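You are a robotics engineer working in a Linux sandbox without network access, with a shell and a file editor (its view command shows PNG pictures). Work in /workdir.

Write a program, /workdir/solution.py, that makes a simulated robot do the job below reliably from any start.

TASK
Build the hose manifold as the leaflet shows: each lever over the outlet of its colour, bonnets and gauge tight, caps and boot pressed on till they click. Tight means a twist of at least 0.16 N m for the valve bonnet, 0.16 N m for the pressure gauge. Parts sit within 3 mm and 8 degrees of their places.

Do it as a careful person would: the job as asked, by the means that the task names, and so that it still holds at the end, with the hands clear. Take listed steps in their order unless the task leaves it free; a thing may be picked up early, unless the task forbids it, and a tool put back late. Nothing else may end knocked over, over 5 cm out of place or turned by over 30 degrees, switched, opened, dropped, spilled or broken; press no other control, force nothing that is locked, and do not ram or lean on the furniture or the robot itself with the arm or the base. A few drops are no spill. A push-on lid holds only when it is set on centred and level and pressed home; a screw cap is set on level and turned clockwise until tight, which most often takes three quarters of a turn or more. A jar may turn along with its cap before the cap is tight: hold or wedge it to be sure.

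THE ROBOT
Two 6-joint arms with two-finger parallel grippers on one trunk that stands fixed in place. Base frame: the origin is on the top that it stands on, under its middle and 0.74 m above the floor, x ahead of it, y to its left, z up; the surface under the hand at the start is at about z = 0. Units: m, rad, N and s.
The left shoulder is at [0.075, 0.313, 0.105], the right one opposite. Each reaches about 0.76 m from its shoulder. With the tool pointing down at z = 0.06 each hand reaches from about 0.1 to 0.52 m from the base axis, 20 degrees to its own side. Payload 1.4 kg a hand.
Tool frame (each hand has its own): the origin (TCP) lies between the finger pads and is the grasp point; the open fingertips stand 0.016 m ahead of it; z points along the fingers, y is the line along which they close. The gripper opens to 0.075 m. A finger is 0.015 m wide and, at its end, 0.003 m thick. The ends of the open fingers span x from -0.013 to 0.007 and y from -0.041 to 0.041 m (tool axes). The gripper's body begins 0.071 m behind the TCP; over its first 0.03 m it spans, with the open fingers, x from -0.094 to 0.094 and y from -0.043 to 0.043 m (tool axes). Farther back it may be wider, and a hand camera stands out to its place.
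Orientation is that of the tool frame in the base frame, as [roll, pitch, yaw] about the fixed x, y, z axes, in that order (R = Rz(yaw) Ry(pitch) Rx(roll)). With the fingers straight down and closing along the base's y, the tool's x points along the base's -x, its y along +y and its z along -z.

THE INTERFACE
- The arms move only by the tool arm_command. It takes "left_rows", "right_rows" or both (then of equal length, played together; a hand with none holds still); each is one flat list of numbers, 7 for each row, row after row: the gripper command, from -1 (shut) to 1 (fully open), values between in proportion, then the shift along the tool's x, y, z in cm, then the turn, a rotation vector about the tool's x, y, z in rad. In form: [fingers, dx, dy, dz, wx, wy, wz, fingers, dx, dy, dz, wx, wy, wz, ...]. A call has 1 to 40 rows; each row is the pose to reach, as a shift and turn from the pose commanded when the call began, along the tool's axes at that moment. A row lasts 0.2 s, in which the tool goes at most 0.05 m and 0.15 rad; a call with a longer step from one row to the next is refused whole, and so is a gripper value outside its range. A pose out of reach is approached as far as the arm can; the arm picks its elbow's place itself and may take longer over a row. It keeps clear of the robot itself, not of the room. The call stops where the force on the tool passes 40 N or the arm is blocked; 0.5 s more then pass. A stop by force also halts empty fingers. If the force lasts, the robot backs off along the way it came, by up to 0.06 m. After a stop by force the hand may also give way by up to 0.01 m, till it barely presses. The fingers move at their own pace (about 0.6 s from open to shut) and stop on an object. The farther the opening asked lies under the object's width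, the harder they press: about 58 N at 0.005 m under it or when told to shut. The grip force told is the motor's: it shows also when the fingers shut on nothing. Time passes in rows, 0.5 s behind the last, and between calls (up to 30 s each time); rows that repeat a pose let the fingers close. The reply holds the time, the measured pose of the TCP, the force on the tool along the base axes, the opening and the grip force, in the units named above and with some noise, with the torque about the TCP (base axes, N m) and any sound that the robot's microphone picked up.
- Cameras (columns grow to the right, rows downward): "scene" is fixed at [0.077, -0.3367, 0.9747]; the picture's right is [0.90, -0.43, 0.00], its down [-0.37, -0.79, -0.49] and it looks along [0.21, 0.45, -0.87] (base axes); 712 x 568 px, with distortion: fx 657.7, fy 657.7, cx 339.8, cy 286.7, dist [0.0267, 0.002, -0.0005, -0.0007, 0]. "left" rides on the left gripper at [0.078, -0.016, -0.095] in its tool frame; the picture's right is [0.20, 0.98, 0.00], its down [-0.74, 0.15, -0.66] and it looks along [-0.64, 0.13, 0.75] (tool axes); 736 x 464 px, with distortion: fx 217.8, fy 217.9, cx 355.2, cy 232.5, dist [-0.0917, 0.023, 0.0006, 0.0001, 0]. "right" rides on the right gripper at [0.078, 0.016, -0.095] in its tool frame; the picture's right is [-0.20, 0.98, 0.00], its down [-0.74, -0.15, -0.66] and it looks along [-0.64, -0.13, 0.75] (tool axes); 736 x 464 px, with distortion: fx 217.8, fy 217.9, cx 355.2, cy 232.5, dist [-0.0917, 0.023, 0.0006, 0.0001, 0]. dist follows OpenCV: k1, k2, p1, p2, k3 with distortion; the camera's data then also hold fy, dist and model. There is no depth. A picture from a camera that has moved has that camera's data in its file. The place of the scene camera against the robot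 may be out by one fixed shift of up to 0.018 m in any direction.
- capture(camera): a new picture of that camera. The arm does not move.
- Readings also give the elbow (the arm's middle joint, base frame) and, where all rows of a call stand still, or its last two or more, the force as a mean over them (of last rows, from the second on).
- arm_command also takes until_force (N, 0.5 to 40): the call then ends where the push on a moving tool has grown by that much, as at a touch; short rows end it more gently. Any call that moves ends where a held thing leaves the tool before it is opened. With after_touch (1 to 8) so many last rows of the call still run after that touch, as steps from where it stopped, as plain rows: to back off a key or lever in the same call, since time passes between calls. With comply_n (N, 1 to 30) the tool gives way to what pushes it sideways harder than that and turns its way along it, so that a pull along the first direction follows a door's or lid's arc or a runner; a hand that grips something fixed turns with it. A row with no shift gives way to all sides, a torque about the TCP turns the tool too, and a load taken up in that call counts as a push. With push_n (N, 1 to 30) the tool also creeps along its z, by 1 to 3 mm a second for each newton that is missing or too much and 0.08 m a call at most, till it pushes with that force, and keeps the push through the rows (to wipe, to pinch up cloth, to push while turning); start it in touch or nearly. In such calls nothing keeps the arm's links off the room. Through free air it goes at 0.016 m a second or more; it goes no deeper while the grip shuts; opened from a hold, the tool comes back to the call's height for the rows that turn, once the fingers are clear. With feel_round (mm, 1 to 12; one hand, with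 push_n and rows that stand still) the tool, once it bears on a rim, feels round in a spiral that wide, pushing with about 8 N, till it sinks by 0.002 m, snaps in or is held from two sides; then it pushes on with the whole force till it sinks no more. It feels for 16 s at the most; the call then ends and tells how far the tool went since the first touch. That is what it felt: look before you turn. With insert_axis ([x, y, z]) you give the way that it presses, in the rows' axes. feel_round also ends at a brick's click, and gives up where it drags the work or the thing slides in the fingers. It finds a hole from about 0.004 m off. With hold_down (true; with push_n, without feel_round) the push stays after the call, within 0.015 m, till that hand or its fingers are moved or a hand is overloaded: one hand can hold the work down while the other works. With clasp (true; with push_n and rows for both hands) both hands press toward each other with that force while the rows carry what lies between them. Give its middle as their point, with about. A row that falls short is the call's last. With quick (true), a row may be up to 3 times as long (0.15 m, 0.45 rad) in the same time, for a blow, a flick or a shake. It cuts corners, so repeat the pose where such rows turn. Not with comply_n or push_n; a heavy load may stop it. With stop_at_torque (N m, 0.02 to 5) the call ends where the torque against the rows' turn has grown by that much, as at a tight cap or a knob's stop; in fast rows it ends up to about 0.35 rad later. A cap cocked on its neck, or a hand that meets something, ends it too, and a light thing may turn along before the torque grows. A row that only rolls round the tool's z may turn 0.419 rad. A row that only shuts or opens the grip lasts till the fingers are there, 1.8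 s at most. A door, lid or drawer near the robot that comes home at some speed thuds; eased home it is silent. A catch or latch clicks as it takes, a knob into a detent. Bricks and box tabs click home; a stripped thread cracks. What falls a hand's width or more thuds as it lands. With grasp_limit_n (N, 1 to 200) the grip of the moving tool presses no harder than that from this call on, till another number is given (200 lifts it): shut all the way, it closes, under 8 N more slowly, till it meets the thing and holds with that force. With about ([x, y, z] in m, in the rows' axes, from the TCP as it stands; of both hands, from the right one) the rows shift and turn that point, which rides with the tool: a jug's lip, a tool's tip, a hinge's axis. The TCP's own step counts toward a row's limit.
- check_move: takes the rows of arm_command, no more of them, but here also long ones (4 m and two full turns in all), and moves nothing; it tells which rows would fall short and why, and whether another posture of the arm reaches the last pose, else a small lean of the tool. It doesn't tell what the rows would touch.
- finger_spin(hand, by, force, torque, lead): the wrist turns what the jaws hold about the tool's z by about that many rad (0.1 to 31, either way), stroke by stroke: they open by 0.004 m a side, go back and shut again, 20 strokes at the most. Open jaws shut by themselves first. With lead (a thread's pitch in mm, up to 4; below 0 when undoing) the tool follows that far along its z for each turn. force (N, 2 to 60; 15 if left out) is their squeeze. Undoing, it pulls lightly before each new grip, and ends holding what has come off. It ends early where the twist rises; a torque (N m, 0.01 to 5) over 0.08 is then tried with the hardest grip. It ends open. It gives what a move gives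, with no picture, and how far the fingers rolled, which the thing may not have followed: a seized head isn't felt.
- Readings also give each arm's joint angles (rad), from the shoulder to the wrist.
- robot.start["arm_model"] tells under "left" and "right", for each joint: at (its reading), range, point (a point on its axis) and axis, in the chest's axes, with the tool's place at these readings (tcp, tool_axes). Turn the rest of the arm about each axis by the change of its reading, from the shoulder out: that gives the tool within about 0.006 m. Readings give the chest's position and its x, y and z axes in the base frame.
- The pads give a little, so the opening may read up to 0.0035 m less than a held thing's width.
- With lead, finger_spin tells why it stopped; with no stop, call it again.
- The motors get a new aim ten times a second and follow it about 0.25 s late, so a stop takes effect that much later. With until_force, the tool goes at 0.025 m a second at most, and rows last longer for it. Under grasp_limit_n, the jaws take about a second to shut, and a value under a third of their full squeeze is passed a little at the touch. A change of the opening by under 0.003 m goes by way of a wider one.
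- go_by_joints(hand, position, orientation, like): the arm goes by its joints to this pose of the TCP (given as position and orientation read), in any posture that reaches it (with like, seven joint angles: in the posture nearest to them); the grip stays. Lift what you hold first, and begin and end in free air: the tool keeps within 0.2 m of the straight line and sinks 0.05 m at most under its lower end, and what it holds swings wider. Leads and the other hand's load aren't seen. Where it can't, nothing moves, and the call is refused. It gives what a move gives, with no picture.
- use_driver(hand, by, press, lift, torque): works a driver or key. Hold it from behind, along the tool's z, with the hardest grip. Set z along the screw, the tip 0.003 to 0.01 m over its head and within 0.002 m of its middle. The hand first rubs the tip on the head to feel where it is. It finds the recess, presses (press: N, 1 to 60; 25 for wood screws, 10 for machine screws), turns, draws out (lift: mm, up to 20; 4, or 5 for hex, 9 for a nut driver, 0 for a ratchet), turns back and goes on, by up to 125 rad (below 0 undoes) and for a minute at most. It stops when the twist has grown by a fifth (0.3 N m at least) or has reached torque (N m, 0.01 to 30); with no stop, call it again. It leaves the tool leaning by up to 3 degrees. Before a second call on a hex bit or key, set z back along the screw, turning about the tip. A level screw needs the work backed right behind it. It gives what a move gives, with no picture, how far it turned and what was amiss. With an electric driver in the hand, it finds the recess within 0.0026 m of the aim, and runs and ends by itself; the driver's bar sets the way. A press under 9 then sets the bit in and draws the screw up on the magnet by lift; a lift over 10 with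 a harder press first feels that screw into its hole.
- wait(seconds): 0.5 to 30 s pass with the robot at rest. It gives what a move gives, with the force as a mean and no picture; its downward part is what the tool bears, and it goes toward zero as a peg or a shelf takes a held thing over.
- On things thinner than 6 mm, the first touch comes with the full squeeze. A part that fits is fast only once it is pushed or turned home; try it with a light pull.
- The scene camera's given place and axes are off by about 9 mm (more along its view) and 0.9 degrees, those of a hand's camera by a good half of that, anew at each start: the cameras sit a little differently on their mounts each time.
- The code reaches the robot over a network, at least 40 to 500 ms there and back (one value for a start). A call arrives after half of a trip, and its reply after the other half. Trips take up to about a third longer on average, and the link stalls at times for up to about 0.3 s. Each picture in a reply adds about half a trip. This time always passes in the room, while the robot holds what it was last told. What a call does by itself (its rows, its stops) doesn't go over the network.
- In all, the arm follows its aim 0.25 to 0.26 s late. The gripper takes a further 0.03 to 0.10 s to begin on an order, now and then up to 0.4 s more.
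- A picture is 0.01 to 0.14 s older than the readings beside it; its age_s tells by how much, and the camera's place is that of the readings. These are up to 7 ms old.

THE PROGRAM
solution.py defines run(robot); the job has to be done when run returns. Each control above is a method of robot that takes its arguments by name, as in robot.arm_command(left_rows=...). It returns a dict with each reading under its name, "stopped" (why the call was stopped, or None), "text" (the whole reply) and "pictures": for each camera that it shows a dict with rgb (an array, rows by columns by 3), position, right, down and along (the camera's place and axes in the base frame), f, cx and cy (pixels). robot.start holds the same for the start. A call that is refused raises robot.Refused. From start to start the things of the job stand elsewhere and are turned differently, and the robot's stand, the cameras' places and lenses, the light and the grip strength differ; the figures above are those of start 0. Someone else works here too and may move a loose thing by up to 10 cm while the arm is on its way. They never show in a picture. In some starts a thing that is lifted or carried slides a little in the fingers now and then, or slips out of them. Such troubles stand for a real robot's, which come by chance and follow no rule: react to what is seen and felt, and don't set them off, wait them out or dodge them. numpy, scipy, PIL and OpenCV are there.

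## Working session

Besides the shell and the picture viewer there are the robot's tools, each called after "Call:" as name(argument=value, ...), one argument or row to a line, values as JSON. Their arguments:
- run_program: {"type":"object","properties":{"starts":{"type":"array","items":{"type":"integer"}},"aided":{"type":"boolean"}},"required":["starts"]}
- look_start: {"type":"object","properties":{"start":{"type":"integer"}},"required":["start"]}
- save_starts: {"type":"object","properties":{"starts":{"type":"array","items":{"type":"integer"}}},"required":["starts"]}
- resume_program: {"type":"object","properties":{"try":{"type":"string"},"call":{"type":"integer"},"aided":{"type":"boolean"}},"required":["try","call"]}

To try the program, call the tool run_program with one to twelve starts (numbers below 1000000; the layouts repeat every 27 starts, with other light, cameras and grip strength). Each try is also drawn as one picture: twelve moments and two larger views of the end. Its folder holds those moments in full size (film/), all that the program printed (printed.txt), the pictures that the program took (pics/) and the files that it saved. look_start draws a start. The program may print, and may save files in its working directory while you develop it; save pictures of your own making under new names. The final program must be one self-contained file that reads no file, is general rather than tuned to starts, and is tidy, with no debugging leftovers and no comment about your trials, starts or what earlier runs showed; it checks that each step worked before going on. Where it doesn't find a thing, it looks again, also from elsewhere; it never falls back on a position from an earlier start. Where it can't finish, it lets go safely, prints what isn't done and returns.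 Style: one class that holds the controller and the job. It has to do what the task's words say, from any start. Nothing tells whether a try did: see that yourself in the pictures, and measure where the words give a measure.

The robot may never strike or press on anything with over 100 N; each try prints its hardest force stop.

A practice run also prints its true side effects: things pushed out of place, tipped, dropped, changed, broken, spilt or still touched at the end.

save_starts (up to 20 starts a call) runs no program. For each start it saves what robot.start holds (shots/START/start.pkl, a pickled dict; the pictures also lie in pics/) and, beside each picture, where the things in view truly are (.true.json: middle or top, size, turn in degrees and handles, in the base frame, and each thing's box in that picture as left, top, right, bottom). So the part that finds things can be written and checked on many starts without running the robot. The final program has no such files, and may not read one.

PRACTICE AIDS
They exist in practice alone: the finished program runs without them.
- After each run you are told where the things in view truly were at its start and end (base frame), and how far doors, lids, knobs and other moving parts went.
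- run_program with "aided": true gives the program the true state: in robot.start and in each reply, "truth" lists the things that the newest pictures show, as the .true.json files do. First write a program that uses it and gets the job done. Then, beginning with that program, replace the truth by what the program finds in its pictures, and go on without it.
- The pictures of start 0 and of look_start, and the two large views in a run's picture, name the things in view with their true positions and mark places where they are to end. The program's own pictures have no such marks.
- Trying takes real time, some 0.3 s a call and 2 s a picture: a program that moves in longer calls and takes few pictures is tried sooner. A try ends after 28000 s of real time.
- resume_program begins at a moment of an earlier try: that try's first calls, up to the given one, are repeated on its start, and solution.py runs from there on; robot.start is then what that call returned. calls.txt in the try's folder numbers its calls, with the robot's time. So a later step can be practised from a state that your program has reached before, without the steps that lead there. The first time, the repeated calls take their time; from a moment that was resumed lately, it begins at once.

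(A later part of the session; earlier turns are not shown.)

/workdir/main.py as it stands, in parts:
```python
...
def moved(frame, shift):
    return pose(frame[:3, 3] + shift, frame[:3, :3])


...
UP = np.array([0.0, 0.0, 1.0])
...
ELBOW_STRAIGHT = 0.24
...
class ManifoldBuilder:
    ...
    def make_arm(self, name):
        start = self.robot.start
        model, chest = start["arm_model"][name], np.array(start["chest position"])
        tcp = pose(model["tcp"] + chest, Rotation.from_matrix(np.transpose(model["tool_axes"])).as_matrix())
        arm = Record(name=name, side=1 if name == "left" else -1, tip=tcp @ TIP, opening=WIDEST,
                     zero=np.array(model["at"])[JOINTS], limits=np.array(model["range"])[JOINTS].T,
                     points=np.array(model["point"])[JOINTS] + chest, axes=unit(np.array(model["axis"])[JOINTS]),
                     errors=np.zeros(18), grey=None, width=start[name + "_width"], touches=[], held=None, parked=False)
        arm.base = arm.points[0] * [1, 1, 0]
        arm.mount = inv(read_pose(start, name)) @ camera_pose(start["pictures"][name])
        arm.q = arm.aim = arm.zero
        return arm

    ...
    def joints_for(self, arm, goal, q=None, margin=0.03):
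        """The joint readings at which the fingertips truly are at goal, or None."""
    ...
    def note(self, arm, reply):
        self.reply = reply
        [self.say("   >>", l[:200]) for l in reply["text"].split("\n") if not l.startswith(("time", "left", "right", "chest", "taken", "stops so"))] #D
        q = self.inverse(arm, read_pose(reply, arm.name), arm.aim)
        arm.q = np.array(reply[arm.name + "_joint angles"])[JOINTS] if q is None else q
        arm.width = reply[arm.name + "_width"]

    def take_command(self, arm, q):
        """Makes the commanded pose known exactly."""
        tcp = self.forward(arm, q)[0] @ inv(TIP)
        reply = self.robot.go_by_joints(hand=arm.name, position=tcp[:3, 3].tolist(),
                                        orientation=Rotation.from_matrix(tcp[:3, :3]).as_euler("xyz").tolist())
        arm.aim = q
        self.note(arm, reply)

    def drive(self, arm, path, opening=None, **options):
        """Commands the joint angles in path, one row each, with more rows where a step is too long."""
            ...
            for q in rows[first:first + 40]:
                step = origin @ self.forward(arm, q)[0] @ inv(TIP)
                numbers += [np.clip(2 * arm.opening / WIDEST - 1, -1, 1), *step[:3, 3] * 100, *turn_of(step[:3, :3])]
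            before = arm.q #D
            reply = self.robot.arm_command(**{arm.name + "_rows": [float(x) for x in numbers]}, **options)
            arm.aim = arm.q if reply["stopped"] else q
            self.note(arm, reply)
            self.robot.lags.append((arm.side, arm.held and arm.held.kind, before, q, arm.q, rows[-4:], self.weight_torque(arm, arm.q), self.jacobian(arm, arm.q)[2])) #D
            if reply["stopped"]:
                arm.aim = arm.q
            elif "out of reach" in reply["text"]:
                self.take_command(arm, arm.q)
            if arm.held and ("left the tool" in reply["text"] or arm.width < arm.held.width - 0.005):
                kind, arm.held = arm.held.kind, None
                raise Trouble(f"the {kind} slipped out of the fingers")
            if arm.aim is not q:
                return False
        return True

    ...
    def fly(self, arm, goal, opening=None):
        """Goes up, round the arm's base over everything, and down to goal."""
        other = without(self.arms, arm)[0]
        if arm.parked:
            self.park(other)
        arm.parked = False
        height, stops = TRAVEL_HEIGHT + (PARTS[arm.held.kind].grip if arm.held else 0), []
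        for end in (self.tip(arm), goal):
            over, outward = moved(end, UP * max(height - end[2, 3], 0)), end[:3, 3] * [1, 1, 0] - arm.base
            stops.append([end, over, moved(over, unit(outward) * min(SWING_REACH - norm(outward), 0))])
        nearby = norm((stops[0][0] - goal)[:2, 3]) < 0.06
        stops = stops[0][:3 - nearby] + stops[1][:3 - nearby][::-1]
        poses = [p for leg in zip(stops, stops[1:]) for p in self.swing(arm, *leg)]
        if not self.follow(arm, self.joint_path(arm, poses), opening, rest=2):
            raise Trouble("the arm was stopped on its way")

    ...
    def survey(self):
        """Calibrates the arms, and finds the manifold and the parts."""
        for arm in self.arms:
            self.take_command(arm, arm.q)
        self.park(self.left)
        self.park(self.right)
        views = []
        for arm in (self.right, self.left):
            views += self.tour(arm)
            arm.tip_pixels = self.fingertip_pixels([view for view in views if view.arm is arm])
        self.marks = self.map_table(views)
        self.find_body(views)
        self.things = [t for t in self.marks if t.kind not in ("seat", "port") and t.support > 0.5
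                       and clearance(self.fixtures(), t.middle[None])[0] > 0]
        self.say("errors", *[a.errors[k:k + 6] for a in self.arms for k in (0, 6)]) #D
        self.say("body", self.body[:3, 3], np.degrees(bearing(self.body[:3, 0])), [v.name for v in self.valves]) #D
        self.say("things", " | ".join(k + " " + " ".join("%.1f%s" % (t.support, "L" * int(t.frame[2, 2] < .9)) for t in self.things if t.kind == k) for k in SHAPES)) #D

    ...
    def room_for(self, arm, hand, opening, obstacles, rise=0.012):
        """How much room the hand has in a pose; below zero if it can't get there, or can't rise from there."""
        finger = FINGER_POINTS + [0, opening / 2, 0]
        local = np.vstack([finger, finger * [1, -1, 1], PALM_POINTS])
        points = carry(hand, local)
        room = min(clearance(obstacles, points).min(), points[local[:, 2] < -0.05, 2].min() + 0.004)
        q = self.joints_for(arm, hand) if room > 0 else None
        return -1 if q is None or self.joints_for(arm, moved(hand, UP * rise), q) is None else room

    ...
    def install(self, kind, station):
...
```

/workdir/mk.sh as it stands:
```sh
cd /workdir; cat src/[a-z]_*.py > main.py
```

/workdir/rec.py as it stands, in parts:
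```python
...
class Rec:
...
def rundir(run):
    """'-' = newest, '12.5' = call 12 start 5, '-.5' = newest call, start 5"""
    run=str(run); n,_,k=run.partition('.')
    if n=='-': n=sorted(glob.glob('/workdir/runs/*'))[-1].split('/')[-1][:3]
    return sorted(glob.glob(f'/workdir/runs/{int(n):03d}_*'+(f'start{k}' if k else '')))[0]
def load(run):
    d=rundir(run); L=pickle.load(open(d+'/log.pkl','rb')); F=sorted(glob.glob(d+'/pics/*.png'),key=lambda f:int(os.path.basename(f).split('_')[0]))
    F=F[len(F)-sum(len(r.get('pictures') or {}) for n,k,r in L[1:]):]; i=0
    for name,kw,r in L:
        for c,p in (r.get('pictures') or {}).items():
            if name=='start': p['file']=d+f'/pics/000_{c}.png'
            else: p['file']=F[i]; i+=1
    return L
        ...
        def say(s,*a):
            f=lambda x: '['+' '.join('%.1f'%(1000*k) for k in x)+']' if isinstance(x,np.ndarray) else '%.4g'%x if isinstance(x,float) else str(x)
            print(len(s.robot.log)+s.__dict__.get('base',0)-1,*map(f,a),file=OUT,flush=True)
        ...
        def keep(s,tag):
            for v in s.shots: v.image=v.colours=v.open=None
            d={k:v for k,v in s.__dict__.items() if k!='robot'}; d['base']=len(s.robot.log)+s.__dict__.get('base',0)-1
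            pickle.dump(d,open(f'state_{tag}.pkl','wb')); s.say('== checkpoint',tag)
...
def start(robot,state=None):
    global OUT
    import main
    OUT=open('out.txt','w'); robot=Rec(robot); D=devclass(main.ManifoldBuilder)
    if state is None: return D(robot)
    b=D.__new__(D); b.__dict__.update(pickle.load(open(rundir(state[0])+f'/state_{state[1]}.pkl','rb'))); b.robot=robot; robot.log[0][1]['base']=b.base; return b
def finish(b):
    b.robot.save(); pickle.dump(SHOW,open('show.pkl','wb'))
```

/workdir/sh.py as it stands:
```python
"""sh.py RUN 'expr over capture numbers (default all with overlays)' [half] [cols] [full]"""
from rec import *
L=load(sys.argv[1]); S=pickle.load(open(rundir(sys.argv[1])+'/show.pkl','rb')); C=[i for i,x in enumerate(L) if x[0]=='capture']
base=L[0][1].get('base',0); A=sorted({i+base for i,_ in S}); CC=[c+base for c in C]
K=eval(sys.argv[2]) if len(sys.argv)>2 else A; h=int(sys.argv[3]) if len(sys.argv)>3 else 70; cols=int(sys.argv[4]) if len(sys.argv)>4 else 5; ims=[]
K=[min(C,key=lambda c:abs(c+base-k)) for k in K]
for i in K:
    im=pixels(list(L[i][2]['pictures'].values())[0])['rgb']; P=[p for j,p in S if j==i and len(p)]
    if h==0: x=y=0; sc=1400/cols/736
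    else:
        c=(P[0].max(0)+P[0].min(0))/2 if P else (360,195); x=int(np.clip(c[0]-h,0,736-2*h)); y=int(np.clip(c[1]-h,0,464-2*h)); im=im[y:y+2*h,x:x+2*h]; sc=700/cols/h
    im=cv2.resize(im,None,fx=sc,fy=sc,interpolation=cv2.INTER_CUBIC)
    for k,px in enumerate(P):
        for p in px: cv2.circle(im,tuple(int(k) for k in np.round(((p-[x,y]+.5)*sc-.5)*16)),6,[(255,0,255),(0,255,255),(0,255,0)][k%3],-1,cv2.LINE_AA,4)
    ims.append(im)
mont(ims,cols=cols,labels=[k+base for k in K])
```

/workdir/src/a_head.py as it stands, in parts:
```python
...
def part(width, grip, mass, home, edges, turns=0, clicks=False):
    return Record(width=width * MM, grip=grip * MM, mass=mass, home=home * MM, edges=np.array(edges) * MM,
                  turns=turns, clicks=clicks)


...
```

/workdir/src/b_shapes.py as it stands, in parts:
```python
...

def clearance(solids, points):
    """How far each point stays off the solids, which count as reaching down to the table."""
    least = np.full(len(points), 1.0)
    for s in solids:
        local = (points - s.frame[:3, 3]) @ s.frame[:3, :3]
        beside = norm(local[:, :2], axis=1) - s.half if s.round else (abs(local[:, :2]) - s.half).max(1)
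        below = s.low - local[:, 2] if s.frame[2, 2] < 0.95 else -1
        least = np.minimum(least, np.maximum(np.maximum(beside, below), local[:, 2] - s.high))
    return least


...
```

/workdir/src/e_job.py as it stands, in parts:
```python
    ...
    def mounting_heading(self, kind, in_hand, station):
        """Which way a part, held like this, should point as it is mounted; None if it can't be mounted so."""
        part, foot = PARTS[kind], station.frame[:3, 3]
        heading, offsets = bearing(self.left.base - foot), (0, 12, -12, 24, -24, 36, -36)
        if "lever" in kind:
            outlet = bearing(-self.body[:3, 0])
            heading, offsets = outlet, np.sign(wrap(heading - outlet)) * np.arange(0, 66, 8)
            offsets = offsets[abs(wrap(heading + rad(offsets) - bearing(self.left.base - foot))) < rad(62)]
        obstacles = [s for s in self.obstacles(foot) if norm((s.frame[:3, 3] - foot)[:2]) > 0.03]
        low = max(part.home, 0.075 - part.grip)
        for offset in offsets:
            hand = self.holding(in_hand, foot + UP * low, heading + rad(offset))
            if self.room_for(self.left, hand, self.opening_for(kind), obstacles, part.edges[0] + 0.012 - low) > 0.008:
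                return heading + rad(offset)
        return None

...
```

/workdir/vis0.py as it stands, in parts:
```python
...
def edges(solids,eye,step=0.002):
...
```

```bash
        frame, score = fit(view, solids, frame, [0.001, 0.001, depth, 0.02, 0.02, 0.03 * ("lever" in held.kind)], 4,
                           blockers, axes=np.c_[across, np.cross(ray, across), ray])
        self.say("    held %.2f" % score, (inv(tip) @ frame)[:3, 3], "axis", frame[:2, 2]) #D
        self.show(view, solids, frame, blockers) #D
        if score > 0.4:
            held.frame = inv(tip) @ frame

    def see_station(self, view, station, blockers, search=5):
        frame, score = fit(view, station.solids, station.frame, [0.002, 0.002, 0, 0, 0, 0], search, blockers)
        self.show(view, station.solids, frame, blockers) #D
        self.say("    station %.2f" % score, (frame - station.frame)[:3, 3]) #D
        if score > 0.35:
            station.frame = frame

    def aim_at(self, station, search=5):
        """Looks at the held thing and at its place."""
        arm, view = self.left, self.look(self.left)
        self.see_held(view, blockers=placed(station.solids, station.frame))
        self.see_station(view, station, placed(SHAPES[arm.held.kind], self.tip(arm) @ arm.held.frame), search)

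    def held_foot(self):
        return carry(self.tip(self.left), self.left.held.frame[:3, 3])

    def lower_to(self, station, height, heading):
        self.glide(self.left, self.holding(self.left.held.frame, station.frame[:3, 3] + UP * height, heading), 0.005)

    def pass_edge(self, station, edge):
        """Works the held part's foot down past an edge, peck by peck."""
        arm, part = self.left, PARTS[self.left.held.kind]
        ahead = polar(bearing(-self.tip(arm)[:3, 0]))
        through = edge - min(0.005, 0.6 * (edge - part.home - 0.002 * part.turns))
        for attempt, (along, across) in enumerate(SEARCH):
            if self.held_foot()[2] < edge + 0.001:
                lift = edge + 0.005 - self.held_foot()[2]
                rise = -self.dip(arm, -lift)
                self.say("    lift", lift, rise) #D
                if part.turns and edge == part.edges[-1] and rise < 0.45 * lift and self.held_foot()[2] < edge:
                    return
            if attempt in (0, 1, 5):
                self.aim_at(station)
            goal = station.frame[:3, 3] + UP * edge + (along * ahead + across * np.cross(UP, ahead)) * MM
            self.steer(arm, goal - self.dip_drift(arm, 0.004), 0.0004, arm.held.frame[:3, 3])
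            self.dip(arm, self.held_foot()[2] - edge + 0.01, rows=4)
            self.say("   peck %s %.0f" % (arm.held.kind, edge * 1000), attempt, (along, across), self.held_foot() - station.frame[:3, 3] - UP * edge, "lag", (arm.aim - arm.q)[1:2]) #D
            if self.held_foot()[2] < through and not (part.turns and edge == part.edges[-1]):
                return
        raise Trouble(f"the {arm.held.kind} would not go on")

    def set_on(self, station, heading):
        """Brings the held part down onto its station."""
        arm, kind = self.left, self.left.held.kind
        part, top = PARTS[kind], max(s.high + s.frame[2, 3] for s in station.solids)
        self.fly(arm, self.holding(arm.held.frame, station.frame[:3, 3] + UP * (top + 0.014), heading))
        self.aim_at(station, search=8)
        self.steer(arm, station.frame[:3, 3] + UP * (top + 0.007), 0.001, arm.held.frame[:3, 3], 0.002)
        for edge in part.edges:
            if self.held_foot()[2] > edge + 0.014:
                self.lower_to(station, edge + 0.005, heading)
            if self.held_foot()[2] > edge - 0.006:
                self.pass_edge(station, edge)
        low = max(part.home, 0.08 - part.grip) + 0.002 * part.turns
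        for _ in range(3):
            if self.held_foot()[2] > low + 0.004:
                self.lower_to(station, low, heading)
                self.say("    lowered", self.held_foot() - station.frame[:3, 3]) #D

    def screw(self, station, kind):
        """Turns the part on a station clockwise, stroke by stroke, till it is tight."""
        arm, part, opening = self.left, PARTS[kind], self.opening_for(kind) - 0.006
        in_hand, foot = arm.held.frame, self.held_foot()
        obstacles = [s for s in self.obstacles(foot) if norm((s.frame[:3, 3] - foot)[:2]) > 0.03]
        sink = (foot[2] - part.home) / (2 * np.pi * part.turns)
        inward, turned = bearing(arm.base - foot), 0.0
        self.let_go(arm, opening)

        def hand(angle):
            return self.holding(in_hand, station.frame[:3, 3] + UP * max(foot[2] - sink * turned, part.home), inward + angle)

        def angle_now():
            return wrap(bearing(self.tip(arm)[:3, 0]) - inward)

        def strokes(first, last, step):
            return self.joint_path(arm, map(hand, np.linspace(first, last, int(abs(last - first) / step) + 2)[1:]))

        def fits(angle):
            return self.room_for(arm, hand(angle), opening, obstacles, 0.004) > 0.006

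        angles = rad(np.arange(20, 56, 5))
        most, least = (side * next((a - rad(5) for a in angles if not fits(side * a)), angles[-1]) for side in (1, -1))
        self.say("screw", kind, np.degrees(most), np.degrees(least)) #D
        while turned < 2 * np.pi * (part.turns + 1.5):
            self.follow(arm, strokes(angle_now(), most, 0.12), opening, rest=2)
            self.steer(arm, hand(most)[:3, 3], 0.002, height_tolerance=0.002, tries=2)
            self.rest(arm, 0)
            if abs(arm.width - part.width) > 0.004:
                raise Trouble(f"the fingers lost the {kind}")
            start = angle_now()
            if not self.follow(arm, strokes(start, least, 0.07), rest=0, stop_at_torque=0.25) or self.twist() > 0.3:
                stop = angle_now()
                for extra in rad(np.arange(2, 13, 2)):
                    self.follow(arm, self.joint_path(arm, [hand(stop - extra)]))
                    self.say("    more %.2f" % self.twist(), "%.1f" % np.degrees(stop - angle_now())) #D
                    if self.twist() > 0.55:
                        self.say("   tight after %.2f turns" % ((turned + start - angle_now()) / 2 / np.pi)) #D
                        return self.rest(arm)
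            turned += max(start - angle_now(), 0.2)
            self.say("   stroke %.2f" % (turned / 2 / np.pi), "%.2f" % self.twist(), self.tip(arm)[:3, 3] - hand(least)[:3, 3]) #D
            self.rest(arm, opening)
        raise Trouble(f"the {kind} does not tighten")

    def twist(self):
        return self.reply["left_torque"][2]

    def click_home(self, kind):
        point = carry(self.left.held.frame, (0, 0, PARTS[kind].grip))
        if not any(self.press(self.left, force, point) for force in (8, 13, 18, 23, 28)):
            raise Trouble(f"the {kind} did not click")

    def square_plug(self, valve, heading):
        """Turns a plug till its flats lie along heading, as the width of a grip on them tells."""
        arm, place = self.left, valve.frame[:3, 3] + UP * 0.101
        tilt = next((t for t in rad(np.arange(8, 40, 3)) if all(self.joints_for(
            arm, hand_pose(place + UP * 0.01, heading + np.pi + a, t)) is not None for a in (-0.25, 0.25))), rad(40))
        way = -np.sign(wrap(heading - bearing(arm.base - place))) or 1

        def hand(angle, above=0.0):
            return hand_pose(valve.frame[:3, 3] + UP * (0.101 + above), heading + np.pi + angle, tilt)

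        self.fly(arm, hand(0, 0.035), 0.03)
        self.see_station(self.look(arm), valve, (), 8)
        self.glide(arm, hand(0), 0.01)
        for _ in range(10):
            self.steer(arm, hand(0)[:3, 3], 0.001, tries=4)
            self.rest(arm, 0)
            self.say("   flats", arm.width) #D
            self.truth("plug") #D
            if arm.width < 0.0074:
                self.rest(arm, 0.03)
                return
            self.glide(arm, hand(way * rad(26)))
            self.rest(arm, 0.03)
            self.glide(arm, hand(0), rest=2)
        raise Trouble("a plug would not turn")

    def seen_height(self, station, kind):
        """How high the foot of a part stands on a station, with the hand above it."""
        view, solids, home = self.look(self.left), ANY_PLUG if kind == "plug" else SHAPES[kind], PARTS[kind].home
        heading = bearing(-self.body[:3, 0])
        frame = upright(station.frame[:3, 3] + UP * home, heading)
        self.see_station(view, station, placed(solids, frame))
        frame, score = fit(view, solids, upright(station.frame[:3, 3] + UP * home, heading), [0.0004, 0.0004, 0.004, 0, 0, 0.1 * ("lever" in kind)], 6, placed(station.solids, station.frame))
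        self.show(view, solids, frame, placed(station.solids, station.frame)) #D
        self.say("  CHECK", kind, "%.2f" % score, frame[:3, 3] - station.frame[:3, 3], "colour %.2f %.2f" % colour_match(view, solids, frame, placed(station.solids, station.frame)), "heading %.1f" % np.degrees(wrap(bearing(frame[:3, 0]) - heading))) #D
        self.truth(kind.split()[-1]) #D
        return frame

    def install(self, kind, station):
        arm, part = self.left, PARTS[kind]
        if "lever" in kind:
            self.square_plug(station, bearing(-self.body[:3, 0]))
        heading = self.fetch(kind, station)
        self.set_on(station, heading)
        if part.turns:
            self.screw(station, kind)
        if part.clicks:
            self.click_home(kind)
        self.let_go(arm, self.opening_for(kind))
        self.glide(arm, moved(self.tip(arm), UP * 0.045), 0.01)
        self.seen_height(station, kind)
        solids = ANY_PLUG if kind == "plug" else SHAPES[kind]
        station.solids = station.solids + placed(solids, upright(UP * part.home, np.pi))
        station.done.append(kind)

    def steps(self):
        valves = sorted(self.valves, key=lambda valve: -norm(valve.frame[:3, 3] - self.left.base))
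        return [*product(("plug", "ring", "bonnet"), valves), ("gauge", self.port), ("boot", self.port),
                *product(["collar"], valves), *((valve.name + " lever", valve) for valve in valves), *product(["cap"], valves)]
E
python3 - <<'E'
p='/workdir/src/e_job.py'; s=open(p).read()
s=s.replace("def obstacles(self, near, but=None):","def obstacles(self, near, but=None, reach=0.17):").replace("< 0.17 + np.max(s.half)]","< reach + np.max(s.half)]")
open(p,'w').write(s)
p='/workdir/rec.py'; s=open(p).read()
s=s.replace("s.log=[('start',{},s.strip(robot.start))]","s.log=[('start',{},s.strip(robot.start))]; s.lags=[]")
s=s.replace("def save(s): pickle.dump(s.log,open('log.pkl','wb'))","def save(s): pickle.dump(s.log,open('log.pkl','wb')); pickle.dump(s.lags,open('lags.pkl','wb'))")
s=s.replace("T=[t for t in s.robot.log[-1][2].get('truth') or [] if name in t['name']]; p=s.tip(s.left)[:3,3]","T=[t for t in s.robot.log[-1][2].get('truth') or [] if name in t['name']]; p=s.tip(s.left)[:3,3]")
open(p,'w').write(s)
E
cat > solution.py <<'E'
import sys; sys.path.insert(0,'/workdir')
from main import *
import rec
def run(robot):
    b=rec.start(robot)
    try:
        b.survey(); b.keep('survey')
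        v=b.valves[0]
        for kind in ('plug','ring','bonnet','collar',v.name+' lever','cap'):
            b.say('=====',kind); b.install(kind,v); b.keep(kind.split()[-1])
    finally: rec.finish(b)
E
sh mk.sh; python3 - <<'E'
import sys; sys.path.insert(0,'/workdir')
from off import *
import t1
b,V,T=t1.survey('12.0'); b.marks=T; b.say=print; b.find_body(V); print(b.body,[v.name for v in b.valves], len(FINGER_POINTS))
b.things=[t for t in T if t.kind not in('seat','port') and t.support>.5]
for t in b.things:
    if t.kind in PARTS:
        t0=time.time(); g=b.plan(t,b.port if t.kind in('gauge','boot') else b.valves[2])
        print(t.kind,t.middle.round(3),g and (g.arm.name,np.degrees([wrap(g.yaw-bearing(t.middle-g.arm.base)),g.tilt,g.skew]).round(),round(g.room,3),g.heading),'%.1f'%(time.time()-t0))
E
```

```text
votes [[59.0, 0.0, 0.0], [0.0, 70.0, 0.0], [0.0, 0.0, 73.0]]
[[ 0.9991 -0.0429  0.      0.4409]
 [ 0.0429  0.9991  0.      0.1645]
 [ 0.      0.      1.      0.    ]
 [ 0.      0.      0.      1.    ]] ['green', 'yellow', 'blue'] 129
collar [ 0.238 -0.272  0.005] ('right', array([0., 8., 0.]), np.float64(0.015), None) 2.7
bonnet [0.471 0.439 0.011] ('left', array([ 0., 11.,  0.]), np.float64(0.024), np.float64(2.6066353313346324)) 0.0
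collar [ 0.428 -0.195  0.005] ('right', array([ 0., 11.,  0.]), np.float64(0.023), None) 3.1
boot [0.386 0.461 0.01 ] ('left', array([ 0., 17.,  0.]), np.float64(0.021), np.float64(2.865068090629975)) 0.2
collar [ 0.214 -0.212  0.005] ('left', array([ 0., 17.,  0.]), np.float64(0.033), np.float64(2.6066353313346324)) 0.2
bonnet [0.344 0.602 0.011] ('left', array([ 0., 11.,  0.]), np.float64(0.021), np.float64(2.6066353313346324)) 0.0
bonnet [0.237 0.371 0.011] ('left', array([ 0., 11.,  0.]), np.float64(0.022), np.float64(2.6066353313346324)) 0.0
blue lever [ 0.356 -0.136  0.007] ('left', array([-25.,  14.,   0.]), np.float64(0.038), None) 3.1
plug [0.252 0.645 0.024] ('left', array([ 0., 14.,  0.]), np.float64(0.019), np.float64(2.6066353313346324)) 0.1
cap [ 0.363 -0.307  0.005] ('right', array([ 0., 11.,  0.]), np.float64(0.056), None) 3.0
cap [0.222 0.178 0.005] ('left', array([ 0., 14.,  0.]), np.float64(0.012), np.float64(2.6066353313346324)) 0.1
yellow lever [ 0.528 -0.187  0.007] ('right', array([37., 11.,  0.]), np.float64(0.046), None) 3.4
plug [0.595 0.508 0.024] ('left', array([ 0., 29.,  0.]), np.float64(0.071), np.float64(2.6066353313346324)) 0.5
ring [0.543 0.389 0.014] ('left', array([ 0., 11.,  0.]), np.float64(0.027), np.float64(2.6066353313346324)) 0.0
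cap [0.189 0.026 0.005] ('left', array([-30.,  14.,   0.]), np.float64(0.011), np.float64(2.6066353313346324)) 0.2
ring [0.436 0.569 0.014] ('left', array([ 0., 11.,  0.]), np.float64(0.028), np.float64(2.6066353313346324)) 0.0
plug [0.175 0.569 0.024] ('left', array([ 0., 14.,  0.]), np.float64(0.037), np.float64(2.6066353313346324)) 0.1
ring [0.316 0.475 0.014] ('left', array([-30.,  11.,   0.]), np.float64(0.017), np.float64(2.6066353313346324)) 0.1
green lever [ 0.192 -0.132  0.007] ('left', array([92., 14.,  0.]), np.float64(0.048), np.float64(-3.0987065046737854)) 0.2
cap [0.19  0.034 0.005] ('left', array([-30.,  14.,   0.]), np.float64(0.011), np.float64(2.6066353313346324)) 0.2
gauge [0.261 0.121 0.037] ('left', array([ 0., 17.,  0.]), np.float64(0.044), np.float64(2.865068090629975)) 0.2
cap [0.757 0.308 0.005] None 2.3
```

```bash
cd /workdir && python3 - <<'E'
p='/workdir/src/e_job.py'; s=open(p).read()
s=s.replace("obstacles, part.edges[0] + 0.012 - low) > 0.008","obstacles, top_of(station.solids) + 0.01 - low) > 0.008")
s=s.replace("max(s.high + s.frame[2, 3] for s in station.solids)","top_of(station.solids)")
open(p,'w').write(s)
p='/workdir/src/b_shapes.py'; s=open(p).read()
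s=s.replace('''def clearance(solids''','''def top_of(solids):
    return max(s.high + s.frame[2, 3] for s in solids)


def clearance(solids''')
open(p,'w').write(s)
E
sh mk.sh
```

```text
(no output)
```

Call:
run_program(
  starts=[0],
  aided=true,
)

```text
start 0: the program crashed; ended at 462 s after 213 calls; force stops 0; side effects: none; picture: runs/026_start0/film.png
truly, at the start (base frame, m): manifold body middle [0.476, 0.174, 0.04], turned -87.0 degrees; valve plug middle [0.176, 0.573, 0.052], turned 69.0 degrees; gland ring middle [0.437, 0.579, 0.007], turned 124.0 degrees; spacer collar middle [0.436, -0.189, 0.005], turned -149.0 degrees; valve lever middle [0.222, -0.122, 0.008], turned -69.0 degrees; valve plug middle [0.251, 0.652, 0.052], turned -1.0 degrees; gland ring middle [0.318, 0.483, 0.007], turned 70.0 degrees; spacer collar middle [0.248, -0.268, 0.005], turned -165.0 degrees; valve lever middle [0.521, -0.196, 0.008], turned 142.0 degrees; valve plug middle [0.598, 0.52, 0.052], turned -126.0 degrees; gland ring middle [0.548, 0.399, 0.007], turned 88.0 degrees; spacer collar middle [0.222, -0.209, 0.005], turned 43.0 degrees; valve lever middle [0.358, -0.106, 0.008], turned 10.0 degrees; valve bonnet middle [0.24, 0.378, 0.011], turned 92.0 degrees; stem cap middle [0.226, 0.185, 0.007], turned -16.0 degrees; valve bonnet middle [0.474, 0.449, 0.011], turned 129.0 degrees
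truly, at the end (base frame, m): manifold body middle [0.476, 0.174, 0.04], turned -87.0 degrees; valve plug middle [0.176, 0.573, 0.052], turned 69.0 degrees; gland ring middle [0.437, 0.579, 0.007], turned 124.0 degrees; spacer collar middle [0.436, -0.189, 0.005], turned -149.0 degrees; valve lever middle [0.222, -0.122, 0.008], turned -69.0 degrees; valve plug middle [0.44, 0.267, 0.068], turned -67.0 degrees; gland ring middle [0.318, 0.483, 0.007], turned 70.0 degrees; spacer collar middle [0.248, -0.268, 0.005], turned -165.0 degrees; valve lever middle [0.521, -0.196, 0.008], turned 142.0 degrees; valve plug middle [0.598, 0.52, 0.052], turned -126.0 degrees; spacer collar middle [0.222, -0.208, 0.005], turned 43.0 degrees; valve lever middle [0.358, -0.106, 0.008], turned 10.0 degrees; valve bonnet middle [0.24, 0.378, 0.011], turned 92.0 degrees; valve bonnet middle [0.441, 0.267, 0.073], turned 103.0 degrees; valve bonnet middle [0.344, 0.61, 0.011], turned 46.0 degrees; stem cap middle [0.373, -0.3, 0.007], turned 26.0 degrees
Traceback (most recent call last):
  File "solution.py", line 10, in run
    b.say('=====',kind); b.install(kind,v); b.keep(kind.split()[-1])
                         ~~~~~~~~~^^^^^^^^
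  File "/workdir/main.py", line 1329, in install
    heading = self.fetch(kind, station)
  File "/workdir/main.py", line 1082, in fetch
    elif self.pick(grasp):
         ~~~~~~~~~^^^^^^^
  File "/workdir/main.py", line 1129, in pick
    self.grip(arm, thing.kind, in_hand)
    ~~~~~~~~~^^^^^^^^^^^^^^^^^^^^^^^^^^
  File "/workdir/main.py", line 1142, in grip
    raise Trouble(f"the fingers did not get hold of the {kind}")
main.Trouble: the fingers did not get hold of the collar
```

```bash
cd /workdir; cut -c1-170 runs/026_start0/out.txt
```

```text
51 votes [[53.0, 1.0, 0.0], [0.0, 86.0, 0.0], [0.0, 0.0, 85.0]]
51 errors [9.3 -18.4 -1.3 5.0 -37.9 49.4] [-2.7 -4.2 -4.8 -3.1 -3.0 -2.4] [-7.6 -24.1 4.7 39.5 8.7 -50.5] [4.2 -4.1 4.5 -6.0 -4.5 1.2]
51 body [440.0 162.4 0.0] 2.234 ['green', 'yellow', 'blue']
51 things plug 4.4 3.6 2.4 | ring 3.0 2.4 1.4 | bonnet 8.0 5.3 5.1 | gauge 3.8 | boot 5.9 | collar 8.1 4.8 3.3 | green lever 1.5 | yellow lever 3.8 | blue lever 6.0 | cap
51 == checkpoint survey
51 ===== plug
51 pick plug left [254.6 643.4 23.8] yaw 0 tilt 11 skew 0 room 25 direct
53    look1 [0.5 -0.3 0.0] 0.79
55    look2 True [1.5 0.6 -0.0] 0.83 depth z -1.1
58       steer 3 [-0.0 -0.5 -0.6]
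59    width 0.0131 [11.8 0.3 61.5]
61     held 0.77 [11.3 0.4 61.6] axis [-1.7 11.0]
63     held 0.76 [11.5 0.5 61.7] axis [6.3 4.4]
63     station 0.77 [0.3 1.5 0.0]
65       steer 2 [0.3 -0.0 1.1]
66     held 0.73 [11.4 0.3 61.7] axis [-6.3 -15.2]
66     station 0.79 [0.3 -1.1 0.0]
73       steer 7 [-0.1 -0.9 1.0]
74    peck plug 72 0 (0, 0) [1.0 0.6 -6.2] lag [19.3]
75     lowered [1.5 1.1 16.9]
78     station 0.77 [-1.0 0.9 -0.0]
78   CHECK plug 0.58 [0.0 0.3 15.2] colour 0.99 0.58 heading 0.0
78     TRUTH plug [0.44, 0.267, 0.068] -67 0 [0.016, 0.12]
78 == checkpoint plug
78 ===== ring
78 pick ring left [543.3 385.5 14.0] yaw 0 tilt 11 skew 0 room 28 direct
80    look1 [0.4 -1.4 0.0] 0.77
82    look2 True [1.0 -1.1 -0.0] 0.49 depth z -3.8
89       steer 7 [0.6 -0.8 2.0]
90       touch 0.009498 0.006547 [543.8 383.9 0.2]
91       touch 0.009498 0.0002112 [543.8 383.7 0.0]
92    TOUCH left -0.5 r 0.49
93    width 0.0301 [-0.5 0.0 1.0]
95     held 0.54 [-1.1 -0.6 2.7] axis [27.4 0.8]
97     held 0.50 [-0.9 0.5 2.6] axis [36.9 -3.4]
97     station 0.74 [0.8 -0.6 0.0]
99       steer 2 [-0.7 0.1 -0.5]
101     held 0.67 [-0.9 0.6 2.6] axis [18.6 -2.6]
101     station 0.79 [0.4 -0.1 0.0]
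103       steer 2 [-0.2 -0.1 1.0]
104    peck ring 111 0 (0, 0) [-0.1 -0.1 -10.5] lag [17.5]
105     held 0.63 [-0.8 0.5 2.7] axis [47.8 -8.0]
105     station 0.71 [-0.6 -0.4 -0.0]
108       steer 3 [0.2 -0.1 -0.6]
109    peck ring 90 0 (0, 0) [-1.4 0.8 -11.7] lag [18.9]
112     station 0.60 [0.6 1.5 0.0]
112   CHECK ring 0.75 [0.4 -0.0 68.4] colour 0.89 0.75 heading 0.0
112     TRUTH ring [0.44, 0.267, 0.076] 72 5 [0.068, 0.085]
112 == checkpoint ring
112 ===== bonnet
112 pick bonnet left [472.0 436.2 10.7] yaw 0 tilt 11 skew 0 room 32 direct
114    look1 [1.0 0.5 0.0] 0.96
116    look2 True [-0.4 -1.9 0.0] 0.81 depth z -2.0
121       steer 5 [0.1 0.3 0.5]
122    width 0.0512 [1.5 0.1 9.4]
124     held 0.81 [-0.3 0.7 10.1] axis [-6.5 6.0]
126     held 0.77 [-0.3 0.6 10.0] axis [-5.9 1.7]
126     station 0.54 [0.8 0.5 0.0]
129       steer 3 [0.2 -0.2 0.1]
131     held 0.83 [-0.2 0.6 10.1] axis [6.6 -4.0]
131     station 0.62 [-0.2 -0.0 -0.0]
136       steer 5 [-0.0 0.2 0.4]
137    peck bonnet 93 0 (0, 0) [-0.5 -0.4 -10.0] lag [6.0]
138     held 0.83 [-0.4 0.6 10.0] axis [43.5 -7.8]
138     station 0.63 [-0.5 -0.5 -0.0]
145       steer 7 [0.4 0.3 0.3]
146    peck bonnet 72 0 (0, 0) [-0.1 -0.9 -3.6] lag [25.7]
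147     lift 0.008586 0.007451
148     held 0.83 [-0.5 0.5 9.9] axis [64.6 -15.3]
148     station 0.77 [0.1 -1.0 0.0]
148       steer 0 [-0.1 -0.1 -1.1]
149    peck bonnet 72 1 (0, 0) [-0.9 0.4 -4.0] lag [26.3]
150     lift 0.008977 0.001313
151 screw bonnet 55 -55
152       steer 0 [-0.9 0.7 1.3]
154    stroke 0.30 0.17 [0.6 1.6 -1.3]
157       steer 1 [0.2 0.0 1.9]
159    stroke 0.61 0.13 [0.6 1.2 -2.5]
161       steer 0 [-0.2 -0.3 1.6]
163    stroke 0.91 0.17 [0.3 1.2 -1.4]
165       steer 0 [-0.9 -0.4 0.5]
167    stroke 1.21 0.14 [1.1 0.4 -0.5]
169       steer 0 [-1.2 0.1 0.1]
171    stroke 1.51 0.09 [0.8 0.8 -0.2]
173       steer 0 [-0.7 -0.1 1.4]
175    stroke 1.81 0.10 [0.6 1.2 -1.4]
178       steer 1 [0.0 0.3 1.7]
180    stroke 2.12 0.13 [0.6 0.9 -2.2]
182       steer 0 [-0.3 -0.6 0.5]
184    stroke 2.42 0.14 [0.8 0.9 -0.3]
186       steer 0 [-0.2 -0.6 0.4]
188    stroke 2.72 0.14 [0.7 0.7 -0.3]
190       steer 0 [-0.4 -0.5 1.5]
192    >> stopped in row 27 (left hand): the torque grew by the amount asked; the commanded pose is now the measured one
193     more 0.52 0.2
194     more 0.82 0.3
194    tight after 2.99 turns
198     station 0.69 [-0.1 1.0 -0.0]
198   CHECK bonnet 0.80 [0.2 -0.3 62.9] colour 0.91 0.86 heading 0.0
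198     TRUTH bonnet [0.441, 0.267, 0.073] 103 0 [0.062, 0.084]
198 == checkpoint bonnet
198 ===== collar
198 pick collar left [211.2 -213.7 4.5] yaw 0 tilt 17 skew 0 room 32 direct
200    look1 [3.9 -5.7 0.0] 0.77
202    look2 True [-0.3 1.4 0.0] 0.71 depth z 1.7
209       steer 7 [1.3 -3.5 2.0]
210       touch 0.01042 0.000707 [213.7 -215.8 6.9]
211    TOUCH left 11.3 r 0.54
212    width 0 [3.8 0.0 13.3]
```

```bash
cd /workdir && python3 - <<'E'
from rec import *
G=pickle.load(open(rundir('26')+'/lags.pkl','rb'))
for g in G[-14:]: print((1000*(g[3]-g[4])).round(0),(1000*(g[4]-g[2])).round(0),g[4].round(2),g[6].round(1)[1:3])
L=load('26')
for x in L[-14:]: print(x[0],x[2].get('left_wrist_force'),x[2].get('left_position'))
E
python3 sh.py 26 'CC[-2:]' 0 2; cp v/a.png v/b.png; ls runs/026_start0/film
```

```text
[  0.  17. -15.  10.   0.   0.] [  -0.    8. -191.  183.   -0.   -0.] [ 0.11  0.43  1.27  1.32  1.48 -0.77] [8.8 5.2]
[ -9.  26. -41.  18.   9.   3.] [1171.  527. -685. -100.  121.  715.] [ 1.29  0.96  0.58  1.23  1.6  -0.05] [12.4  5.4]
[-11.  49. -64.  32.  12.  -1.] [ -10.  202. -183.   54.    8.    0.] [ 1.27  1.17  0.37  1.29  1.61 -0.05] [13.2  5.3]
[ -5.  35. -32.  19.  14.  -2.] [  5.   1.  32. -24.   7.   2.] [ 1.28  1.2   0.35  1.3   1.61 -0.05] [13.3  5.3]
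[ -0. -26.  -5.   4.  25.   0.] [ 0. -5.  5. -4.  2. -0.] [ 1.28  1.19  0.35  1.29  1.62 -0.05] [13.3  5.3]
[ -1.   8. -19.  10.  27.  -0.] [  1.  -8.  19. -10.   3.   0.] [ 1.28  1.18  0.37  1.28  1.62 -0.05] [13.2  5.3]
[ -1. -35.  14.  -8.  26.  -1.] [  1.   5. -14.   8.   9.   1.] [ 1.28  1.19  0.36  1.29  1.63 -0.05] [13.3  5.3]
[-0. -5.  9. -5. 27. -0.] [ 0.  5. -9.  5.  3.  0.] [ 1.28  1.19  0.35  1.3   1.63 -0.05] [13.3  5.3]
[-0. -2. 12.  1. 14.  1.] [  0. -27. -12.  -1.  17.  -1.] [ 1.28  1.17  0.34  1.29  1.65 -0.05] [13.2  5.3]
[-1. 18.  4. -5. -0.  0.] [ 1. 35. -4. 25. -7. -0.] [ 1.28  1.2   0.34  1.32  1.64 -0.05] [13.2  5.3]
[-0. 47. -5.  4. -0. -0.] [ 0. -1.  5. -4.  0.  0.] [ 1.28  1.2   0.34  1.31  1.64 -0.05] [13.3  5.3]
[  0. -13.  53. -25.  -0.  -0.] [ -0.  13. -53.  25.   0.   0.] [ 1.28  1.21  0.29  1.34  1.64 -0.05] [13.3  5.3]
[ 0. 10. 11. -4.  1. -0.] [ -0. -10. -11.   4.  -1.   0.] [ 1.28  1.2   0.28  1.34  1.64 -0.05] [13.2  5.2]
[-1.  1. 11. -5. -1.  0.] [  1.  -1. -11.   5.   1.  -0.] [ 1.28  1.2   0.26  1.35  1.64 -0.05] [13.2  5.2]
capture None None
arm_command [-2.1, 8.2, 0.6] [0.2247, -0.211, 0.0336]
capture None None
arm_command [-1.5, 7.1, -0.2] [0.2237, -0.2124, 0.0252]
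arm_command [1.9, -5.9, -0.4] [0.2239, -0.2129, 0.0265]
arm_command [-0.6, -1.3, -0.5] [0.2237, -0.2126, 0.0259]
arm_command [2.0, -6.2, -0.4] [0.2247, -0.2126, 0.0269]
arm_command [1.7, -2.5, 1.3] [0.2251, -0.2123, 0.0264]
arm_command [-0.5, 3.1, 0.0] [0.2291, -0.2154, 0.044]
arm_command [-1.1, 5.8, 0.9] [0.2254, -0.2085, 0.0262]
arm_command [-1.1, 6.5, 3.4] [0.2253, -0.2087, 0.0255]
arm_command [-0.4, 5.1, 1.3] [0.226, -0.2106, 0.0323]
arm_command [-0.7, 3.0, 1.8] [0.2263, -0.2121, 0.0402]
arm_command [-0.3, 2.0, 0.9] [0.2267, -0.2126, 0.0443]
00_0s.png
01_22s.png
02_51s.png
03_79s.png
04_101s.png
05_150s.png
06_188s.png
07_222s.png
08_260s.png
09_308s.png
10_402s.png
11_462s.png
```

View /workdir/v/b.png

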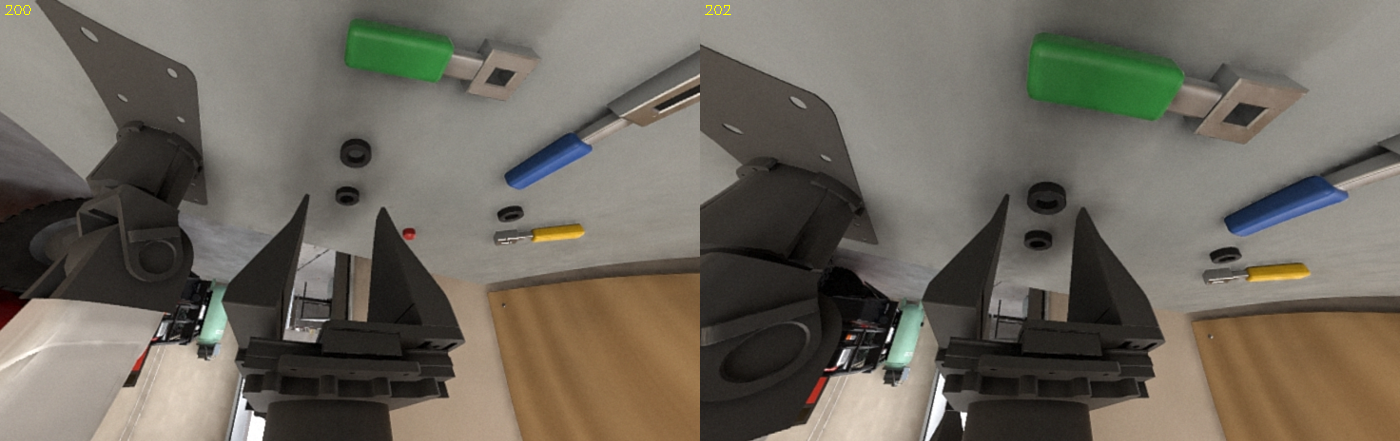

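```bash
cd /workdir && cat > ed.py <<'E'
def ed(name,*pairs):
    import glob
    p=glob.glob(f'/workdir/src/{name}_*.py')[0]; s=open(p).read()
    for a,b in zip(pairs[::2],pairs[1::2]):
        assert s.count(a)==1,(s.count(a),a)
        s=s.replace(a,b)
    open(p,'w').write(s)
def cut(name,first,last,new):
    """replace from the start of first up to (not including) last"""
    import glob
    p=glob.glob(f'/workdir/src/{name}_*.py')[0]; s=open(p).read()
    assert s.count(first)==1,(s.count(first),first)
    i=s.index(first); j=len(s) if last is None else s.index(last,i+1)
    open(p,'w').write(s[:i]+new+s[j:])
E
python3 - <<'E'
from ed import *
ed('c','touches=[], held=None, parked=False)','touches=[], held=None, parked=False,\n                     in_step=False)',
'''        arm.aim = q
        self.note(arm, reply)

    def drive''','''        arm.aim, arm.in_step = q, True
        self.note(arm, reply)

    def drive''',
'''            if reply["stopped"]:
                arm.aim = arm.q
            elif "out of reach" in reply["text"]:
                self.take_command(arm, arm.q)
''','''            if reply["stopped"] or "out of reach" in reply["text"]:
                arm.aim, arm.in_step = arm.q, False
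''',
'''        arm.parked = False
''','''        arm.parked = False
        if not arm.in_step:
            self.take_command(arm, arm.q)
''')
ed('e','''        for arm in self.arms:
            self.take_command(arm, arm.q)
''','',
'''        """How much room the hand has in a pose; below zero if it can't get there, or can't rise from there."""''','''        """How much room the hand has in a pose, which counts as little when the arm is nearly stretched.

        It is below zero if the hand can't get there, or can't rise from there."""''',
'''        return -1 if q is None or self.joints_for(arm, moved(hand, UP * rise), q) is None else room''','''        if q is None or self.joints_for(arm, moved(hand, UP * rise), q) is None:
            return -1
        return min(room, 0.03 * (q[2] - ELBOW_STRAIGHT))''')
E
sh mk.sh; cat > solution.py <<'E'
import sys; sys.path.insert(0,'/workdir')
from main import *
import rec
def run(robot):
    b=rec.start(robot,('26','bonnet')); b.left.in_step=b.right.in_step=False
    try:
        v=b.valves[0]
        for kind in ('collar',v.name+' lever','cap'):
            b.say('=====',kind); b.install(kind,v); b.keep(kind.split()[-1])
    finally: rec.finish(b)
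E
```

```text
(no output)
```

Call:
resume_program(
  try="026_start0",
  call=198,
  aided=true,
)

```text
start 0: the program crashed; ended at 458 s after 11 calls; force stops 0; side effects: none; picture: runs/027_start0/film.png
truly, at the start (base frame, m): manifold body middle [0.476, 0.174, 0.04], turned -87.0 degrees; valve plug middle [0.176, 0.573, 0.052], turned 69.0 degrees; gland ring middle [0.437, 0.579, 0.007], turned 124.0 degrees; spacer collar middle [0.436, -0.189, 0.005], turned -149.0 degrees; valve lever middle [0.222, -0.122, 0.008], turned -69.0 degrees; valve plug middle [0.251, 0.652, 0.052], turned -1.0 degrees; gland ring middle [0.318, 0.483, 0.007], turned 70.0 degrees; spacer collar middle [0.248, -0.268, 0.005], turned -165.0 degrees; valve lever middle [0.521, -0.196, 0.008], turned 142.0 degrees; valve plug middle [0.598, 0.52, 0.052], turned -126.0 degrees; gland ring middle [0.548, 0.399, 0.007], turned 88.0 degrees; spacer collar middle [0.222, -0.209, 0.005], turned 43.0 degrees; valve lever middle [0.358, -0.106, 0.008], turned 10.0 degrees; valve bonnet middle [0.24, 0.378, 0.011], turned 92.0 degrees; stem cap middle [0.226, 0.185, 0.007], turned -16.0 degrees; valve bonnet middle [0.474, 0.449, 0.011], turned 129.0 degrees
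truly, at the end (base frame, m): manifold body middle [0.476, 0.174, 0.04], turned -87.0 degrees; valve plug middle [0.176, 0.573, 0.052], turned 69.0 degrees; gland ring middle [0.437, 0.579, 0.007], turned 124.0 degrees; spacer collar middle [0.436, -0.189, 0.005], turned -149.0 degrees; valve lever middle [0.222, -0.122, 0.008], turned -69.0 degrees; valve plug middle [0.44, 0.267, 0.068], turned -67.0 degrees; gland ring middle [0.318, 0.483, 0.007], turned 70.0 degrees; spacer collar middle [0.248, -0.268, 0.005], turned -165.0 degrees; valve lever middle [0.521, -0.196, 0.008], turned 142.0 degrees; valve plug middle [0.598, 0.52, 0.052], turned -126.0 degrees; spacer collar middle [0.23, -0.205, 0.005], turned 43.0 degrees; valve lever middle [0.358, -0.106, 0.008], turned 10.0 degrees; valve bonnet middle [0.24, 0.378, 0.011], turned 92.0 degrees; valve bonnet middle [0.441, 0.267, 0.073], turned 103.0 degrees; valve bonnet middle [0.344, 0.61, 0.011], turned 46.0 degrees; stem cap middle [0.373, -0.3, 0.007], turned 26.0 degrees
Traceback (most recent call last):
  File "solution.py", line 9, in run
    b.say('=====',kind); b.install(kind,v); b.keep(kind.split()[-1])
                         ~~~~~~~~~^^^^^^^^
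  File "/workdir/main.py", line 1332, in install
    heading = self.fetch(kind, station)
  File "/workdir/main.py", line 1085, in fetch
    elif self.pick(grasp):
         ~~~~~~~~~^^^^^^^
  File "/workdir/main.py", line 1132, in pick
    self.grip(arm, thing.kind, in_hand)
    ~~~~~~~~~^^^^^^^^^^^^^^^^^^^^^^^^^^
  File "/workdir/main.py", line 1145, in grip
    raise Trouble(f"the fingers did not get hold of the {kind}")
main.Trouble: the fingers did not get hold of the collar
```

```bash
cd /workdir; cut -c1-170 runs/027_start0/out.txt
```

```text
198 ===== collar
198 pick collar left [211.2 -213.7 4.5] yaw 0 tilt 17 skew 0 room 12 direct
201    look1 [3.7 -5.8 0.0] 0.80
203    look2 True [0.2 0.7 0.0] 0.64 depth z 1.9
205       steer 2 [-0.6 -0.0 1.5]
206       touch 0.01052 0.001625 [215.4 -220.3 6.5]
207    TOUCH left 7.9 r 0.54
208    width 0 [6.0 0.0 9.2]
```

```bash
cd /workdir && python3 - <<'E'
from rec import *
G=pickle.load(open(rundir('27')+'/lags.pkl','rb'))
for g in G[-14:]: print((1000*(g[3]-g[4])).round(0),(1000*(g[4]-g[2])).round(0),g[4].round(2),g[6].round(1)[1:3])
L=load('27')
for x in L[-11:]: print(x[0],x[2].get('left_wrist_force'),x[2].get('left_position'),x[2].get('left_joint angles'))
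E
```

```text
[ -6.  25. -43.  11.   6.  -1.] [1171.  530. -682.  -92.  123.  720.] [ 1.28  0.96  0.58  1.23  1.6  -0.05] [12.4  5.4]
[  -6.   65. -102.   53.   14.   -9.] [ -11.  191. -161.   34.    5.   -0.] [ 1.27  1.15  0.41  1.27  1.61 -0.05] [13.2  5.3]
[ -2.  40. -40.   8.  -0.  -2.] [  2.  -6.  40. -27.   0.   2.] [ 1.27  1.17  0.4   1.27  1.61 -0.05] [13.2  5.3]
[  1. -26.  -6.   6.  -1.   1.] [ -1.  -5.   6. -12.   7.  -1.] [ 1.27  1.17  0.41  1.26  1.61 -0.05] [13.2  5.4]
[ -1.  33.  20. -10.  -0.  -0.] [  1.  13. -20.  10.   0.   0.] [ 1.27  1.18  0.39  1.27  1.61 -0.05] [13.3  5.4]
[  1. -12.  39. -20.   0.  -1.] [ -1.  12. -39.  20.  -0.   1.] [ 1.27  1.19  0.35  1.29  1.61 -0.05] [13.3  5.3]
[ -1.  20. -10.  10.   1.   0.] [  1. -20.  10. -10.  -1.  -0.] [ 1.27  1.17  0.36  1.28  1.61 -0.05] [13.2  5.4]
[  0. -19.  55. -26.   1.   1.] [ -0.  19. -55.  26.  -1.  -1.] [ 1.27  1.19  0.31  1.3   1.61 -0.05] [13.2  5.3]
go_by_joints [-0.2, 0.3, -0.9] [0.4381, 0.2731, 0.1314] [0.112, 0.428, 0.0, 1.264, 1.326, 1.482, -0.764]
arm_command [-3.5, 9.1, -4.5] [0.2164, -0.2008, 0.0855] [1.281, 0.958, 0.0, 0.578, 1.236, 1.602, -0.047]
capture None None None
arm_command [-3.7, 8.3, -0.2] [0.2263, -0.21, 0.032] [1.271, 1.159, 0.0, 0.4, 1.278, 1.607, -0.047]
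capture None None None
arm_command [-2.2, 4.2, 0.4] [0.2256, -0.2109, 0.0251] [1.272, 1.176, 0.0, 0.389, 1.278, 1.606, -0.047]
arm_command [1.4, -7.7, -0.7] [0.2278, -0.2124, 0.0263] [1.271, 1.169, 0.0, 0.401, 1.264, 1.613, -0.047]
arm_command [-0.4, 1.0, 5.0] [0.2272, -0.2128, 0.0247] [1.272, 1.182, 0.0, 0.384, 1.271, 1.614, -0.047]
arm_command [-2.9, 7.0, -0.3] [0.2278, -0.214, 0.0288] [1.272, 1.189, 0.0, 0.354, 1.285, 1.613, -0.047]
arm_command [-2.0, 5.2, 0.3] [0.228, -0.2162, 0.0367] [1.272, 1.187, 0.0, 0.325, 1.297, 1.613, -0.047]
arm_command [-0.5, 3.8, -0.4] [0.2284, -0.2178, 0.0412] [1.272, 1.183, 0.0, 0.316, 1.297, 1.613, -0.047]
```

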